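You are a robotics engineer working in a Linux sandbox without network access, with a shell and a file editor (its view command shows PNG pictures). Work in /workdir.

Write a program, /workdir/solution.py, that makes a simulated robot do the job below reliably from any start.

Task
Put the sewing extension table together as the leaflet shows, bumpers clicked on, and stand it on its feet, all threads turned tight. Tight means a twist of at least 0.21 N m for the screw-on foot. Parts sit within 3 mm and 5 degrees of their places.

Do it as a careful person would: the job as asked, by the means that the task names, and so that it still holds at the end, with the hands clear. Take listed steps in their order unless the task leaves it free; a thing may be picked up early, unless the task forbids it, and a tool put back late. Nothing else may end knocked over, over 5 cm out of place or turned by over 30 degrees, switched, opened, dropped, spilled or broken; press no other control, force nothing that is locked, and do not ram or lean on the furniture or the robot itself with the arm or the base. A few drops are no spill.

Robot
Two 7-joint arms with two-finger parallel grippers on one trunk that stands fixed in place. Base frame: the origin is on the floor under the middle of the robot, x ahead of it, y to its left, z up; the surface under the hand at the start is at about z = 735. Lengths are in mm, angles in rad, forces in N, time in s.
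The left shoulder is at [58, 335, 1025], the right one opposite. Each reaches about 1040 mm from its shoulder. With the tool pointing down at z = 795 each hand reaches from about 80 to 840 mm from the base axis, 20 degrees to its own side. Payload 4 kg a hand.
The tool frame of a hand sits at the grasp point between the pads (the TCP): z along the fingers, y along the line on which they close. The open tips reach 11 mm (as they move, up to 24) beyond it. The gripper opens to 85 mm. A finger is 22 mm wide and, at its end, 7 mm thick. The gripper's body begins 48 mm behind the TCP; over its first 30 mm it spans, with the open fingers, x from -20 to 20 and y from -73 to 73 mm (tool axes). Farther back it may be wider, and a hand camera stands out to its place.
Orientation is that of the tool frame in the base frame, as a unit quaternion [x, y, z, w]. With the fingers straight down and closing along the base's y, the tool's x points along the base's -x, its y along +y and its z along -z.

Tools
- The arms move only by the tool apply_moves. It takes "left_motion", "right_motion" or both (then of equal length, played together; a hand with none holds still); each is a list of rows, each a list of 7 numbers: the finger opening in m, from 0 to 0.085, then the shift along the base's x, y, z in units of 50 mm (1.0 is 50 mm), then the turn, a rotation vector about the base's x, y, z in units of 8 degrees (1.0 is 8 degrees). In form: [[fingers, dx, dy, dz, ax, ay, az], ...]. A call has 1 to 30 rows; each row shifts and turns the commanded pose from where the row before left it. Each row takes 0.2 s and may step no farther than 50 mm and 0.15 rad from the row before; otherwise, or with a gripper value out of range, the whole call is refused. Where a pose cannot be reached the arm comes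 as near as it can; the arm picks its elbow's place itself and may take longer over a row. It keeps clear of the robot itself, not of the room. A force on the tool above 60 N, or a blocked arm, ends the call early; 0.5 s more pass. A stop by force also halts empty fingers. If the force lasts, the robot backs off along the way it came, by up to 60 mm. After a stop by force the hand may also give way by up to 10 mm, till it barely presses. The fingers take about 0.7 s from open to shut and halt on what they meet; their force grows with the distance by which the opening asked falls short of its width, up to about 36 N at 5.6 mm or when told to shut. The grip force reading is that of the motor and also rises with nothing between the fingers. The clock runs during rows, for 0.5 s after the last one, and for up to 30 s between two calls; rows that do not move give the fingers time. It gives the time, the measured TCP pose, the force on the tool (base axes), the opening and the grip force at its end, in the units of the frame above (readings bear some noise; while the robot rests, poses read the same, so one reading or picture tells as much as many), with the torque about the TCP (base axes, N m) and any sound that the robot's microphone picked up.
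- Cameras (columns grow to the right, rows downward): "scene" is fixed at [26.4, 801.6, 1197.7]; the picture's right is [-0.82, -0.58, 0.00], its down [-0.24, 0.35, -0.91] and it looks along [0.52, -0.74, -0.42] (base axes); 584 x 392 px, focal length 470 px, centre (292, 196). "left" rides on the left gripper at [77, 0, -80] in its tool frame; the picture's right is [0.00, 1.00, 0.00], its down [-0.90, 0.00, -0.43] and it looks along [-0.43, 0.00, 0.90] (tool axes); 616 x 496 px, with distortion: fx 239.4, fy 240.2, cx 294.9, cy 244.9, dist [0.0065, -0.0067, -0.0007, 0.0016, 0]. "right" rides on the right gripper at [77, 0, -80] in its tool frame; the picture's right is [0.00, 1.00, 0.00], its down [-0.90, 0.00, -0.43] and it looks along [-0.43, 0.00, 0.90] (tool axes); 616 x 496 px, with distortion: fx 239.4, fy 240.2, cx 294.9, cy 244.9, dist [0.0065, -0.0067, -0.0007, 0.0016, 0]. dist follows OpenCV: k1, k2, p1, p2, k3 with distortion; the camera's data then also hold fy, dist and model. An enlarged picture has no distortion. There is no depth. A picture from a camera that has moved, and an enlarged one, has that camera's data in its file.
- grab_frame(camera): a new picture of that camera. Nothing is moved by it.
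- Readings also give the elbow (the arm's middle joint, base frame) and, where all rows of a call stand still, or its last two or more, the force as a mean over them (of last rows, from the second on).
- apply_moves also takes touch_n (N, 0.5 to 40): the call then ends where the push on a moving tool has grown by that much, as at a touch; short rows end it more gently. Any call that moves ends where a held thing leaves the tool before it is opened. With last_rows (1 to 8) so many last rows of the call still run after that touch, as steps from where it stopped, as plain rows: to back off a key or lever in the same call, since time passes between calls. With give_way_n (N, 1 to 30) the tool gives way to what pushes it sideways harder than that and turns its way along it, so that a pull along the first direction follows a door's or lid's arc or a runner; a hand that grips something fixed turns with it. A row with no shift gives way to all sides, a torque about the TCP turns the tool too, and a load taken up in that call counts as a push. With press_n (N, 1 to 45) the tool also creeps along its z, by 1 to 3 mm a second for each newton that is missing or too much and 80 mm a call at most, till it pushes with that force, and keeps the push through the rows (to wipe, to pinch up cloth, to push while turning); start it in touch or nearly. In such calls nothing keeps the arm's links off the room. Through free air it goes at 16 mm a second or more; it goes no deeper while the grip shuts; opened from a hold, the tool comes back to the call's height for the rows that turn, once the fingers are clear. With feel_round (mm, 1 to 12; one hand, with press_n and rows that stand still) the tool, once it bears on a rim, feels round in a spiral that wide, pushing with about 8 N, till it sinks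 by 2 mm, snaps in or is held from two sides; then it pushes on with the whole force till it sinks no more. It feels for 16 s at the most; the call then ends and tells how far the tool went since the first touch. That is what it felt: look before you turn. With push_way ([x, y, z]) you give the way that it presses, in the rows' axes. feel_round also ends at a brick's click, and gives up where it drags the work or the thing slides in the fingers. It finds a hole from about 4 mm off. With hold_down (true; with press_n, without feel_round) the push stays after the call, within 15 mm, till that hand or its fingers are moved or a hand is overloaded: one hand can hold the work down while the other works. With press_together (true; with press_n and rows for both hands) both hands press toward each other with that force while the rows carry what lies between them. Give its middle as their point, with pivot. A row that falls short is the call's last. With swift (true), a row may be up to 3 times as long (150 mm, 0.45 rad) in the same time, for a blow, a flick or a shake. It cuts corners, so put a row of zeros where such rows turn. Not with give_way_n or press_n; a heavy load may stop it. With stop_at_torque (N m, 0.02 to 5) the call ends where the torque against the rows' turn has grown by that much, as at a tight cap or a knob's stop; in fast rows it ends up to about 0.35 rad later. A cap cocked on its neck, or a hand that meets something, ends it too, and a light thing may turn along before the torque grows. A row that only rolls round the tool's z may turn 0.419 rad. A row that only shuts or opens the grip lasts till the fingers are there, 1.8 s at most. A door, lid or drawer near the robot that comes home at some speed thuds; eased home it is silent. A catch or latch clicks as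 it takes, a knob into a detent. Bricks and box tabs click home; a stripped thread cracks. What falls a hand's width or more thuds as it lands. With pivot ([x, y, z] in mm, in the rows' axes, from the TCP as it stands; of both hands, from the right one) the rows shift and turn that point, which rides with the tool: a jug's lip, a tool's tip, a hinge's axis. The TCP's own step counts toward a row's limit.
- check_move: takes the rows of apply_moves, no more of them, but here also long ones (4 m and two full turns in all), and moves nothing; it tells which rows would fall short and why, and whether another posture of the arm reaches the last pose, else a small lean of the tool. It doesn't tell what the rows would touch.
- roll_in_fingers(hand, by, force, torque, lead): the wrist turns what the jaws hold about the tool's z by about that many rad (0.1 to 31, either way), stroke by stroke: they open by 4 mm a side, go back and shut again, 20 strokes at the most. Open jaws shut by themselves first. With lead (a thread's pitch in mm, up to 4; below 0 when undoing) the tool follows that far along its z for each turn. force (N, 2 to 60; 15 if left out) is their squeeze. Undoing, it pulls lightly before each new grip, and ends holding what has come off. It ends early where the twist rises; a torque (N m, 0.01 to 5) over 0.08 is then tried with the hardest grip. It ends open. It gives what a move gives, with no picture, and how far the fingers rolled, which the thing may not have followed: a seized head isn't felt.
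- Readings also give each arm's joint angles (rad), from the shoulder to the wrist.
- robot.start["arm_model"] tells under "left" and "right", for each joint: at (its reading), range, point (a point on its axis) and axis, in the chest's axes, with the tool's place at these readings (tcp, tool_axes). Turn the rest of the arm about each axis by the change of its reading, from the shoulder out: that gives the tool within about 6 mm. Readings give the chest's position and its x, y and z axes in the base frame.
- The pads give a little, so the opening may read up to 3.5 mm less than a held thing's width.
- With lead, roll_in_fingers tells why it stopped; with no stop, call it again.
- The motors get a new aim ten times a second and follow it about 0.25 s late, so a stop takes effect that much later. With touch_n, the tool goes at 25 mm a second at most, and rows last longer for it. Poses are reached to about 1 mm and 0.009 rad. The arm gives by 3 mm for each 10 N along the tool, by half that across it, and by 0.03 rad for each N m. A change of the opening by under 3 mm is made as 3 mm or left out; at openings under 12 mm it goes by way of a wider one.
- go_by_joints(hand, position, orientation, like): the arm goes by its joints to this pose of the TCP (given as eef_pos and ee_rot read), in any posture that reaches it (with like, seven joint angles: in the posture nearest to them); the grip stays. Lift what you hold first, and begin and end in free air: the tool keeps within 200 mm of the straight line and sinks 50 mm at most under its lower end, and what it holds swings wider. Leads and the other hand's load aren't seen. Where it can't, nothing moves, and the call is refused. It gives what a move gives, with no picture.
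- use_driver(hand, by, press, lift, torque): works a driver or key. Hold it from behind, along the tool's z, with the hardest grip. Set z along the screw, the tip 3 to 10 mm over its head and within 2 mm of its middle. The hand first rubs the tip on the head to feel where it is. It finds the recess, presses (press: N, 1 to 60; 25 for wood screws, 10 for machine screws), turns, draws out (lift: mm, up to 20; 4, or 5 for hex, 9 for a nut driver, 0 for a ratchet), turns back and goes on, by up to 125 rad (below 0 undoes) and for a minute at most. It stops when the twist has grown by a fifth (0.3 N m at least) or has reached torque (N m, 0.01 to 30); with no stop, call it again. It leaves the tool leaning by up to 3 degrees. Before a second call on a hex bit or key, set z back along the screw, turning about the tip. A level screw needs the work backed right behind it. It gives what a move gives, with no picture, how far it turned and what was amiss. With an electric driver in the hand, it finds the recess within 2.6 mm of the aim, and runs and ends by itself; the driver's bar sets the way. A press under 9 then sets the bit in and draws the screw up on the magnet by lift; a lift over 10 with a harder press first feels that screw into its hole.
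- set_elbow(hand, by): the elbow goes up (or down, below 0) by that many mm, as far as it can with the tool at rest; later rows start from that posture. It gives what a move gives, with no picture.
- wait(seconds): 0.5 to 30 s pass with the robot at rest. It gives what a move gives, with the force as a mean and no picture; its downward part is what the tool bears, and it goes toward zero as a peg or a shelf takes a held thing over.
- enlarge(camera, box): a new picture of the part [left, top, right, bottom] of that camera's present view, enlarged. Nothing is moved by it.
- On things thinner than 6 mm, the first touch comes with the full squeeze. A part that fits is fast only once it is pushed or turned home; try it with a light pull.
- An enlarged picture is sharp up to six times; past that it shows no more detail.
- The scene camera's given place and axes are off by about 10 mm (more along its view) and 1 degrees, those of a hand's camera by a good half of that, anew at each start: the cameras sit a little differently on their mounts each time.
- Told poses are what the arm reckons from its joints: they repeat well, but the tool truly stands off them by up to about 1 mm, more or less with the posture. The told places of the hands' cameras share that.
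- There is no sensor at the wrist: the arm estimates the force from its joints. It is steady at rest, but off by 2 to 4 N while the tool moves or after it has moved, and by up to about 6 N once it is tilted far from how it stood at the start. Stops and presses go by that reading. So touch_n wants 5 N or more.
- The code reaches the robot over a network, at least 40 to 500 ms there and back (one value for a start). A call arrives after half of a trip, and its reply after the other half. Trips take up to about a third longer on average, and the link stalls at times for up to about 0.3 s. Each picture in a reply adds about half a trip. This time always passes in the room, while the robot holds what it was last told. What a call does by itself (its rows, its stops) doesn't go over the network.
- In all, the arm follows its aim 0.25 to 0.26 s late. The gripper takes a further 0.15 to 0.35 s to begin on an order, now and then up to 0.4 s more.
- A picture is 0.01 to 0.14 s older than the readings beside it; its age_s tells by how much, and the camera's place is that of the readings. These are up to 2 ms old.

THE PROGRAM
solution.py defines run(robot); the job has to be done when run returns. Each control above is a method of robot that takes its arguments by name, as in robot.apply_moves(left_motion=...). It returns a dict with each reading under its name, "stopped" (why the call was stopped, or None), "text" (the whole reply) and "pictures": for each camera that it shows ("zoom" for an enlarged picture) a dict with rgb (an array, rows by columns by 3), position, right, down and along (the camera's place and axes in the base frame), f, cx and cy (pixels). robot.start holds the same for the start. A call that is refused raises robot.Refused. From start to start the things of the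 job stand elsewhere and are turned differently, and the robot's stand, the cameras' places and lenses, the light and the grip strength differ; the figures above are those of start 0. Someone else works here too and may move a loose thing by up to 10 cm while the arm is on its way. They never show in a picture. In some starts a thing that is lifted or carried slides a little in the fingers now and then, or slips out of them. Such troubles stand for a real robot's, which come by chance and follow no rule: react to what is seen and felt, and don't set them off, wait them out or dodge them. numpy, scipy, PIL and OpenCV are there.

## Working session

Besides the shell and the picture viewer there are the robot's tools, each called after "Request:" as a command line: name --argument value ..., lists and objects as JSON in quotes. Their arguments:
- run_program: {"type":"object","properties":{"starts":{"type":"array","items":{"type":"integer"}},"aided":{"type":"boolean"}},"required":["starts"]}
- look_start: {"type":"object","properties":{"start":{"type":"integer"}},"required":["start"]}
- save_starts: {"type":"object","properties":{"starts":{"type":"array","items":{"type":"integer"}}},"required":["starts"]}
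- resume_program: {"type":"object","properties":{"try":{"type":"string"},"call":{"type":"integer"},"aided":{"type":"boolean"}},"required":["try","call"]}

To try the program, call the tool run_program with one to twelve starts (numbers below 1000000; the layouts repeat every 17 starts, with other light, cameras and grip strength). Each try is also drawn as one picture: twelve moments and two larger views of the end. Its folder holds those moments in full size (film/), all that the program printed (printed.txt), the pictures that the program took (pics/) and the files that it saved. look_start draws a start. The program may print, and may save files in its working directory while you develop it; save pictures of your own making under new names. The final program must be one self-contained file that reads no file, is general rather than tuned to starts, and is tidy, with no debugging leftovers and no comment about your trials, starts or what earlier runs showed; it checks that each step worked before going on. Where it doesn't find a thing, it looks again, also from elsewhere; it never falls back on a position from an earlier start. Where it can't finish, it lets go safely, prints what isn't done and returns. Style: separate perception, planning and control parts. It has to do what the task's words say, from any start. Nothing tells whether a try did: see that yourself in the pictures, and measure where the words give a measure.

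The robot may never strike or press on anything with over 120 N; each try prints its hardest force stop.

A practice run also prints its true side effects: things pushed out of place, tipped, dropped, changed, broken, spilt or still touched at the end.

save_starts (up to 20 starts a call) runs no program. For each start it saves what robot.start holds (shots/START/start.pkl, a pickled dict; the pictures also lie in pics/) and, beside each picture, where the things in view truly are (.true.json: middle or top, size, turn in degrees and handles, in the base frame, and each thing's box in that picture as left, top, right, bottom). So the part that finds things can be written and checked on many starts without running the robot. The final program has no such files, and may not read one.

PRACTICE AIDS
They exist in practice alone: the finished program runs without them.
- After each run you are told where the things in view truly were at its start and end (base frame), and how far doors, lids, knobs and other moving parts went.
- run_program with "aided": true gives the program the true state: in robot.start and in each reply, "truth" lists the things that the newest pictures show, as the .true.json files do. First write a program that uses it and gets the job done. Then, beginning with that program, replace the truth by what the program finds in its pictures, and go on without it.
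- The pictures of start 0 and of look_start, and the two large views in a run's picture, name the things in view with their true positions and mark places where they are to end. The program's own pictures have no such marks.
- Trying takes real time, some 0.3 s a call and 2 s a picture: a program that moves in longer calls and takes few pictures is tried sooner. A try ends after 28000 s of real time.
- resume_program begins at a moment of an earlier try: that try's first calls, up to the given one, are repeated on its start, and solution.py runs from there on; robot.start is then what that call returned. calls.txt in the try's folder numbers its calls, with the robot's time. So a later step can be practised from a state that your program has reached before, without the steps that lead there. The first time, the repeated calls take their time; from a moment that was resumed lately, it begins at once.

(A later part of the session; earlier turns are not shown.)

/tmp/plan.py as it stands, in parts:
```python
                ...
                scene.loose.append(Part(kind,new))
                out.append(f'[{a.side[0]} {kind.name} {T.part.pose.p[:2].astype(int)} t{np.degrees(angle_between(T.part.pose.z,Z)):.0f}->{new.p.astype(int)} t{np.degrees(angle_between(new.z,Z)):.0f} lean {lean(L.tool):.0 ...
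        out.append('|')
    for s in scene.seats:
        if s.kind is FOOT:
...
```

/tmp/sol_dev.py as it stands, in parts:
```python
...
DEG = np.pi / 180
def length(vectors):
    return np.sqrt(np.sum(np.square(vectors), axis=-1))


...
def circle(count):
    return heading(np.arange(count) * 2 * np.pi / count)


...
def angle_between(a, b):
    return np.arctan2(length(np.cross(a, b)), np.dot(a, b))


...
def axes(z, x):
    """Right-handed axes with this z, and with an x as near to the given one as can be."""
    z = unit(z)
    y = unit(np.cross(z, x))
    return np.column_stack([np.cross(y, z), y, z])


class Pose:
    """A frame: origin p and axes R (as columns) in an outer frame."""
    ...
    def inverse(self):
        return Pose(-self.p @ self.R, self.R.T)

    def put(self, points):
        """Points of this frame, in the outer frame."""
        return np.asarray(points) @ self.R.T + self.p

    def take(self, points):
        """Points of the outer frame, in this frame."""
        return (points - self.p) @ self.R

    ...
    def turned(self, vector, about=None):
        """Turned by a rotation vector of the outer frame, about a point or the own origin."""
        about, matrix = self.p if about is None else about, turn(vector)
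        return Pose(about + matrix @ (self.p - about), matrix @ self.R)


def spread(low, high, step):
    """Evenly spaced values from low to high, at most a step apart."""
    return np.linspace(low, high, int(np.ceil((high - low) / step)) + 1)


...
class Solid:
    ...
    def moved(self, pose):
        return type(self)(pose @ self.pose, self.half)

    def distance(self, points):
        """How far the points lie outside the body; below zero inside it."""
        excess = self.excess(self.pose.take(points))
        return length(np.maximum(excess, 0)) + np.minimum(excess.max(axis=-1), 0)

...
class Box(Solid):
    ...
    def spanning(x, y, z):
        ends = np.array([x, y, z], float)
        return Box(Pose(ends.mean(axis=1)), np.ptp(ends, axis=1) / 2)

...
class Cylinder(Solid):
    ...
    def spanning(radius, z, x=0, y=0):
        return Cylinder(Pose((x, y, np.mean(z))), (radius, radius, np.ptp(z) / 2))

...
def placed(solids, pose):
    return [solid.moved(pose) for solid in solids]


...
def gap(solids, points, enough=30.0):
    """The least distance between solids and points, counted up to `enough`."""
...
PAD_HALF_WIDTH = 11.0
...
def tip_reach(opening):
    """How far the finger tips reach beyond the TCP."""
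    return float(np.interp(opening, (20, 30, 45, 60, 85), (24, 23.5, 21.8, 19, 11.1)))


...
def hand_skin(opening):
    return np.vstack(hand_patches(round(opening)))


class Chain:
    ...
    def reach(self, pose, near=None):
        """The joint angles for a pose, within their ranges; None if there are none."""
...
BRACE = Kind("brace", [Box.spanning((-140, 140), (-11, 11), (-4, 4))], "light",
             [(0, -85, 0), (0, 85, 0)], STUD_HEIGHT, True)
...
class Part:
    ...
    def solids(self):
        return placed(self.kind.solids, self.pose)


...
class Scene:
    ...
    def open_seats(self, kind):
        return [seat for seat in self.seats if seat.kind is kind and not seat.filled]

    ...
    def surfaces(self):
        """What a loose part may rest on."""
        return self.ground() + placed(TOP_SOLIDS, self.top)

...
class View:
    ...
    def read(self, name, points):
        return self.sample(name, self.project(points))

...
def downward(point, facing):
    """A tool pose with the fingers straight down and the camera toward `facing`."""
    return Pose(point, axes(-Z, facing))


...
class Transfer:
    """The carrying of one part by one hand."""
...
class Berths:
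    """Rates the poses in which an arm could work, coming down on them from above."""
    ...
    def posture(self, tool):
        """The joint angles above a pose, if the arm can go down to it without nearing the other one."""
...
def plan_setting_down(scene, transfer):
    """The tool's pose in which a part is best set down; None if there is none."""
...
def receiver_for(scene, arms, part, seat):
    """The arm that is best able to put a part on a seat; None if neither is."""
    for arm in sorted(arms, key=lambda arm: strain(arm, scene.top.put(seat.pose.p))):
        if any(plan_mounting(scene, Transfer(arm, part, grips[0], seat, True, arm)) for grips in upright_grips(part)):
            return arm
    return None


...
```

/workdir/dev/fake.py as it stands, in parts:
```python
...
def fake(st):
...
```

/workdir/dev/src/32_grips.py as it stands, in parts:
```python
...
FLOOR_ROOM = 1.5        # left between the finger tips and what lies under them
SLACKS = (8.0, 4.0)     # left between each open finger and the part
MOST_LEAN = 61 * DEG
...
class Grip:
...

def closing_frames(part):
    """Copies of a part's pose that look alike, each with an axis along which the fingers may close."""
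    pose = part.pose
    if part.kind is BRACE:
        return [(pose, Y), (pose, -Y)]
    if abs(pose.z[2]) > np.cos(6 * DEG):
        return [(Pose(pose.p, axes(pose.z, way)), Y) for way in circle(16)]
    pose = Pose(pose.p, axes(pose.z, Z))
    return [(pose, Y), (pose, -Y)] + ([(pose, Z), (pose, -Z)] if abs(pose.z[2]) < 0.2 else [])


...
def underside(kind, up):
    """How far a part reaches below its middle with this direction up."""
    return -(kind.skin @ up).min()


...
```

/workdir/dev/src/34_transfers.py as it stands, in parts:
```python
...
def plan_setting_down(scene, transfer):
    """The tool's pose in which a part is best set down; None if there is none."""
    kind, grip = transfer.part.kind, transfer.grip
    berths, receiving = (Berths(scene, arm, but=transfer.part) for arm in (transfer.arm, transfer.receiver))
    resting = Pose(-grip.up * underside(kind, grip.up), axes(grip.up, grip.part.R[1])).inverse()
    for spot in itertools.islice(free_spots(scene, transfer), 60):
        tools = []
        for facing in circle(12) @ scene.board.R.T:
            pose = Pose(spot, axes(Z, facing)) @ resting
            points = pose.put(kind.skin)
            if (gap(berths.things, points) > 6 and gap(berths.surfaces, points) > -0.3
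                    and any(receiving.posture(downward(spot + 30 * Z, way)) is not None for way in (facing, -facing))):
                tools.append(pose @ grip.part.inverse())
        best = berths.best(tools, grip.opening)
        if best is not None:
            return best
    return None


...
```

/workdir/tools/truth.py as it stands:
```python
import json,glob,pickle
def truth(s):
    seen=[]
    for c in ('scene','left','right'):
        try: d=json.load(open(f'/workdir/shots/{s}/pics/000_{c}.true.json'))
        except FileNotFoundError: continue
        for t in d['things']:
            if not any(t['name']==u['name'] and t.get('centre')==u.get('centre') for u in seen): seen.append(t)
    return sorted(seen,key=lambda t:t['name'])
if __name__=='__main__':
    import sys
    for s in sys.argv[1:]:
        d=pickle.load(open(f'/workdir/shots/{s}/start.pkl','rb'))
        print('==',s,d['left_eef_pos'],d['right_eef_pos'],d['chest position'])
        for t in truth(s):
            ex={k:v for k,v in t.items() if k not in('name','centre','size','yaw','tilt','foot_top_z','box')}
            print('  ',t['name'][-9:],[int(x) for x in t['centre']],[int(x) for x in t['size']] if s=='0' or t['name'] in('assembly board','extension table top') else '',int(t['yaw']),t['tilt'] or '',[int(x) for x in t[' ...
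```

```bash
cd /workdir; python3 - <<'E'
p='dev/src/32_grips.py'; s=open(p).read()
a=s.index("def closing_frames"); 
s=s[:a]+'''def grip_frames(part):
    """Ways to come at a part: a pose of the part that looks like its own, the tool's axes in it, and a cost."""
    pose = part.pose
    if part.kind is BRACE:
        for sign, offset, roll, lean in itertools.product((-1, 1), range(-90, 91, 30), (0, 8, -8, 15, -15), (0, 15, -15)):
            frame = downward(offset * X, sign * X).turned(roll * DEG * X).turned(lean * DEG * Y)
            yield pose, frame, abs(offset) / 15 + abs(roll) / 6 + abs(lean) / 10
        return
    if abs(pose.z[2]) > np.cos(6 * DEG):
        ways = [(Pose(pose.p, axes(pose.z, facing)), Y) for facing in circle(16)]
    else:
        ways = [(Pose(pose.p, axes(pose.z, Z)), across) for across in (Y, -Y, Z, -Z)[:4 if abs(pose.z[2]) < 0.2 else 2]]
    for (pose, across), lean in itertools.product(ways, np.array([0, 15, -15, 30, -30, 38, -38, 45, -45, 52, -52]) * DEG):
        down = np.cross(across, np.cross(across, Z @ pose.R))
        yield pose, Pose(R=axes(down, np.cross(across, down))).turned(lean * across), 4 * abs(lean) + 5 * lean ** 4


def resting_ups(kind, across):
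    """The directions in a part's frame that may point up when it is set down from a grip.

    Each comes with the number of quarter turns that the part then still needs.
    """
    if kind is BRACE:
        return [(Z, 0)]
    lying = [(X, 1), (-X, 1)]
    return lying if abs(across[2]) > 0.5 else [(Z, 0), (-Z, 0 if kind.reversible else 2)] + lying


def extent(kind, way):
    """How far a part reaches from its middle along a direction of its frame."""
    return (kind.skin @ way).max()


def contact_points(kind, frame):
    """For each pad, the points of a part on which it can bear, in a frame with the tool's axes."""
    body = kind.solids[0]
    if kind is BRACE:
        return frame.take(np.array([[(frame.p[0], y, z) for z in spread(-3.5, 3.5, 0.5)] for y in (-11, 11)]))
    if abs(frame.y[2]) > 0.5:
        return frame.take(np.vstack([share * body.half[0] * circle(16) for share in (0.6, 0.85)]))[None]
    return frame.take(body.pose.put(np.clip(spread(-1, 1, 0.05) * body.half[2], -9, 9)[:, None] * Z))[None]


def deepest_grip(kind, frame, floors, width, slack):
    """Slides the tool from a frame at the part to where its pads cover most while its tips clear the floors.

    All is in the part's frame. Gives the tool's pose and the share of a full hold.
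    """
    alongs = [0.0] if kind is BRACE else spread(-12, 12, 1.5)
    along, depth = (grid.reshape(-1, 1, 1) for grid in np.meshgrid(alongs, spread(-8, 12, 0.5)))
    tips = along * X + depth * Z
    corners = np.array([(x, sign * y, 0) for x in (-PAD_HALF_WIDTH, 0, PAD_HALF_WIDTH) for sign in (-1, 1)
                        for y in (width / 2, width / 2 + 7, width / 2 + slack + 7)])
    clear = np.min([floor.distance(frame.put(tips + corners)).min(axis=1) for floor in floors], axis=0) >= FLOOR_ROOM
    contacts = contact_points(kind, frame)
    inside = np.minimum(PAD_HALF_WIDTH - abs(contacts[..., 0] - along), depth - contacts[..., 2])
    hold = np.clip(inside / 2, 0, 1).mean(axis=2).min(axis=1) * clear
    best = np.argmax(hold - 0.004 * abs(along).ravel())
    return Pose(frame.put(tips[best, 0] - tip_reach(width) * Z), frame.R), hold[best]


def free_grips(scene, part):
    """The grips by which a part can be shifted or turned, best first."""
    kind, grips = part.kind, []
    for pose, frame, cost in grip_frames(part):
        width, floors = 2 * extent(kind, frame.y), placed(scene.surfaces(), pose.inverse())
        for (up, turns_left), slack in itertools.product(resting_ups(kind, frame.y), SLACKS):
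            last_lean = angle_between(-frame.z, up)
            if last_lean > MOST_LEAN:
                continue
            last_floor = Box.spanning((-300, 300), (-300, 300), (-50, 0)).moved(resting_frame(kind, up, frame.y))
            tool, hold = deepest_grip(kind, frame, floors + [last_floor], width, slack)
            if hold > 0.25:
                grips.append(Grip(pose @ tool, tool.inverse(), width, slack, up, turns_left,
                                  cost + 12 * (1 - hold) - 0.5 * slack + 5 * last_lean ** 4))
    return sorted(grips, key=lambda grip: (grip.turns_left, grip.cost))


def resting_frame(kind, up, across):
    """The floor's frame in that of a part which rests with a direction up."""
    return Pose(-up * extent(kind, -up), axes(up, across))
'''
open(p,'w').write(s)
p='dev/src/34_transfers.py'; s=open(p).read()
s=s.replace("Pose(-grip.up * underside(kind, grip.up), axes(grip.up, grip.part.R[1])).inverse()","resting_frame(kind, grip.up, grip.part.R[1]).inverse()")
open(p,'w').write(s)
s=open('/tmp/plan.py').read()
s=s.replace("+{L.slack:.0f}]","+{L.slack:.0f} c{L.cost:.0f} o{L.part.inverse().p.round()}]").replace("for s in scene.seats:","for s in scene.seats*('s' in sys.argv[0][5:]):")
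open('/tmp/plan.py','w').write(s)
E
python3 /tmp/plan.py 0 1 3 4 > /tmp/p1.txt 2>&1 & python3 /tmp/plan.py 9 10 12 13 > /tmp/p2.txt 2>&1; wait; cat /tmp/p1.txt /tmp/p2.txt
```

```text
0 L R | R NO PLAN brace | L L R R | L L [r foot [ 709 -134] t27->[ 605 -225  753] t0 lean 0/27 w29+8 c-0 o[ 1.  0. 19.]] R R | 5s worst 0.8
1 [r bumper [354 267] t90->[508 105 757] t0 lean 30/60 w18+8 c13 o[19.  0. 16.]] L R | L R | L L R R | L L R R | 4s worst 1.1
3 R [l bumper [252 -92] t0->[ 315 -160  752] t0 lean 15/15 w18+8 c2 o[10.  0. 20.]] L | L [r brace [ 583 -311] t4->[ 465 -157  748] t0 lean 4/0 w22+8 c0 o[ 0.  0. 22.]] R | L L L R | L L L R | 11s worst 6.8
4 R L | L R | L L L R | [l foot [434 541] t180->[521 443 758] t90 lean 38/52 w29+8 c5 o[-11.   0. -18.]] [l foot [521 443] t90->[519 368 753] t0 lean 38/52 w29+8 c8 o[13.  0. 16.]] L L R R | 10s worst 5.3
9 R R | L-50 R | L [l leg [580 522] t90->[398 -84 755] t90 lean 0/0 w22+8 c-4 o[21.  0.  0.]] L L [l leg [398 -84] t90->[ 426 -158  767] t0 lean 38/52 w22+8 c8 o[ 16.   0. -11.]] R | L L R [r foot [ 333 -207] t0->[ 325 -137  753] t0 lean 0/0 w29+8 c-2 o[ 0.  0. 16.]] L | 13s worst 6.8
10 L R | L L | L L [r leg [679  11] t90->[430 150 772] t0 lean 30/60 w22+8 c8 o[17.  0.  8.]] L R | L L L R | 12s worst 6.8
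12 R R | L R | L L R [r leg [ 507 -383] t90->[ 552 -301  767] t0 lean 38/52 w22+8 c8 o[ 16.   0. -11.]] R | L L R [r foot [ 423 -355] t37->[ 452 -299  753] t0 lean 0/37 w29+8 c0 o[ 6.  0. 18.]] R | 10s worst 5.4
13 [l bumper [709 325] t90->[480 400 752] t90 lean 0/0 w18+8 c-2 o[22.  0.  4.]] [l bumper [480 400] t90->[480 325 752] t0 lean 30/60 w18+8 c13 o[19.  0. 16.]] L R | L L | L L R R | L L R R | 6s worst 1.2
```

```bash
cd /workdir; python3 - <<'E'
import sys; sys.path.insert(0,'dev')
from fake import *
scene,arms=fake(0)
p=[p for p in scene.loose if p.kind is BRACE and p.pose.p[0]>700][0]
G=free_grips(scene,p); print(len(G)); a=arms[0]; B=Berths(scene,a,p); n=0
for g in G:
    c=B.cost(g.tool,g.opening)
    pts=g.tool.put(hand_skin(g.opening))
    if n<8 or c<np.inf: print(g.tool.p,g.tool.z,g.slack,round(g.cost,1),c,a.chain.reach(g.tool) is not None,B.posture(g.tool) is not None,round(gap(B.things,pts),1),round(gap(B.surfaces,pts),1))
    n+=1
    if c<np.inf: 
        T=Transfer(a,p,g,scene.open_seats(BRACE)[0],False,a); print(plan_setting_down(scene,T)); break
print([receiver_for(scene,arms,p,s) for s in scene.open_seats(BRACE)])
E
```

```text
58
[716.82 239.04 767.  ] [-0.26 -0.   -0.97] 8.0 1.2 inf False False 29.3 3.2
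[716.82 239.04 767.  ] [-0.26 -0.   -0.97] 8.0 1.2 inf False False 24.7 3.2
[713.43 268.87 766.82] [-0.26 -0.   -0.97] 8.0 1.6 inf False False 30.0 3.0
[716.56 239.04 766.04] [-0.26 -0.   -0.97] 4.0 1.6 inf False False 29.2 2.4
[713.43 268.87 766.82] [-0.26 -0.   -0.97] 8.0 1.6 inf False False 27.3 3.0
[716.56 239.04 766.04] [-0.26 -0.   -0.97] 4.0 1.6 inf False False 24.5 2.4
[710.3  298.69 767.61] [-0.26 -0.   -0.97] 8.0 3.6 inf False False 30.0 3.8
[713.43 268.87 766.82] [-0.26 -0.   -0.97] 4.0 3.6 inf False False 30.0 3.2
[<solution.Arm object at 0x7effac03c1a0>, <solution.Arm object at 0x7effac03c1a0>]
```

```bash
cd /workdir; python3 - <<'E'
import sys; sys.path.insert(0,'dev')
from fake import *
scene,arms=fake(0)
p=[p for p in scene.loose if p.kind is BRACE and p.pose.p[0]>700][0]
a=arms[0]; B=Berths(scene,a,p); print(length(a.chain.tool.p-a.chain.points[5]))
for pose,frame,cost in grip_frames(p):
    z=pose.R@frame.z
    if abs(z[1])<.1 and frame.x[0]>0 and z[0]>-.3:
        w=2*extent(BRACE,frame.y); fl=placed(scene.surfaces(),pose.inverse())
        t,h=deepest_grip(BRACE,frame,fl,w,4); T=pose@t
        print(T.p,z,round(w,1),round(h,2),a.chain.reach(T) is not None,B.posture(T) is not None)
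E
```

```text
309.50008077544663
[706.64 328.51 766.46] [-0.26 -0.   -0.97] 22.0 0.95 False False
[704.18 328.2  768.42] [-0.12  0.01 -0.99] 22.9 0.56 True True
[701.66 327.89 770.06] [-0.    0.03 -1.  ] 23.3 0.18 True True
[709.91 298.69 766.16] [-0.26 -0.   -0.97] 22.0 0.9 False False
[707.38 298.37 768.13] [-0.12  0.01 -0.99] 22.9 0.5 True True
[704.79 298.06 769.77] [-0.    0.03 -1.  ] 23.3 0.11 True True
[713.3  268.87 766.34] [-0.26 -0.   -0.97] 22.0 0.77 False False
[710.64 268.53 768.34] [-0.12  0.01 -0.99] 22.9 0.36 True True
[707.93 268.2  769.98] [-0.    0.03 -1.  ] 23.3 0.02 True True
[716.56 239.04 766.04] [-0.26 -0.   -0.97] 22.0 0.7 False False
[713.83 238.7  768.05] [-0.12  0.01 -0.99] 22.9 0.29 True True
[711.07 238.37 769.7 ] [-0.    0.03 -1.  ] 23.3 0.0 True True
[719.83 209.22 765.73] [-0.26 -0.   -0.97] 22.0 0.63 False False
[716.97 208.88 767.26] [-0.12  0.01 -0.99] 22.9 0.29 True True
[714.22 208.35 776.41] [-0.    0.03 -1.  ] 23.3 0.0 True True
[723.22 179.39 765.91] [-0.26 -0.   -0.97] 22.0 0.5 False False
[720.23 179.04 767.47] [-0.12  0.01 -0.99] 22.9 0.16 True False
[717.36 178.52 775.63] [-0.    0.03 -1.  ] 23.3 0.0 True True
[726.49 149.57 765.61] [-0.26 -0.   -0.97] 22.0 0.43 False False
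[723.42 149.2  767.18] [-0.12  0.01 -0.99] 22.9 0.09 False False
[720.49 148.69 774.84] [-0.    0.03 -1.  ] 23.3 0.0 True True
```

```bash
cd /workdir; python3 - <<'E'
import sys; sys.path.insert(0,'dev')
from fake import *
scene,arms=fake(0)
p=[p for p in scene.loose if p.kind is BRACE and p.pose.p[0]>700][0]
G=free_grips(scene,p); a=arms[0]; B=Berths(scene,a,p)
print(len(G),set(tuple(g.tool.z.round(1)) for g in G))
for g in G:
    pts=g.tool.put(hand_skin(g.opening))
    if B.posture(g.tool) is not None: print(g.tool.p,g.tool.z,g.slack,round(g.cost,1),round(gap(B.things,pts),1),round(gap(B.surfaces,pts),1))
E
```

```text
58 {(np.float64(-0.2), np.float64(-0.3), np.float64(-0.9)), (np.float64(-0.3), np.float64(0.3), np.float64(-0.9)), (np.float64(-0.3), np.float64(-0.0), np.float64(-1.0))}
```

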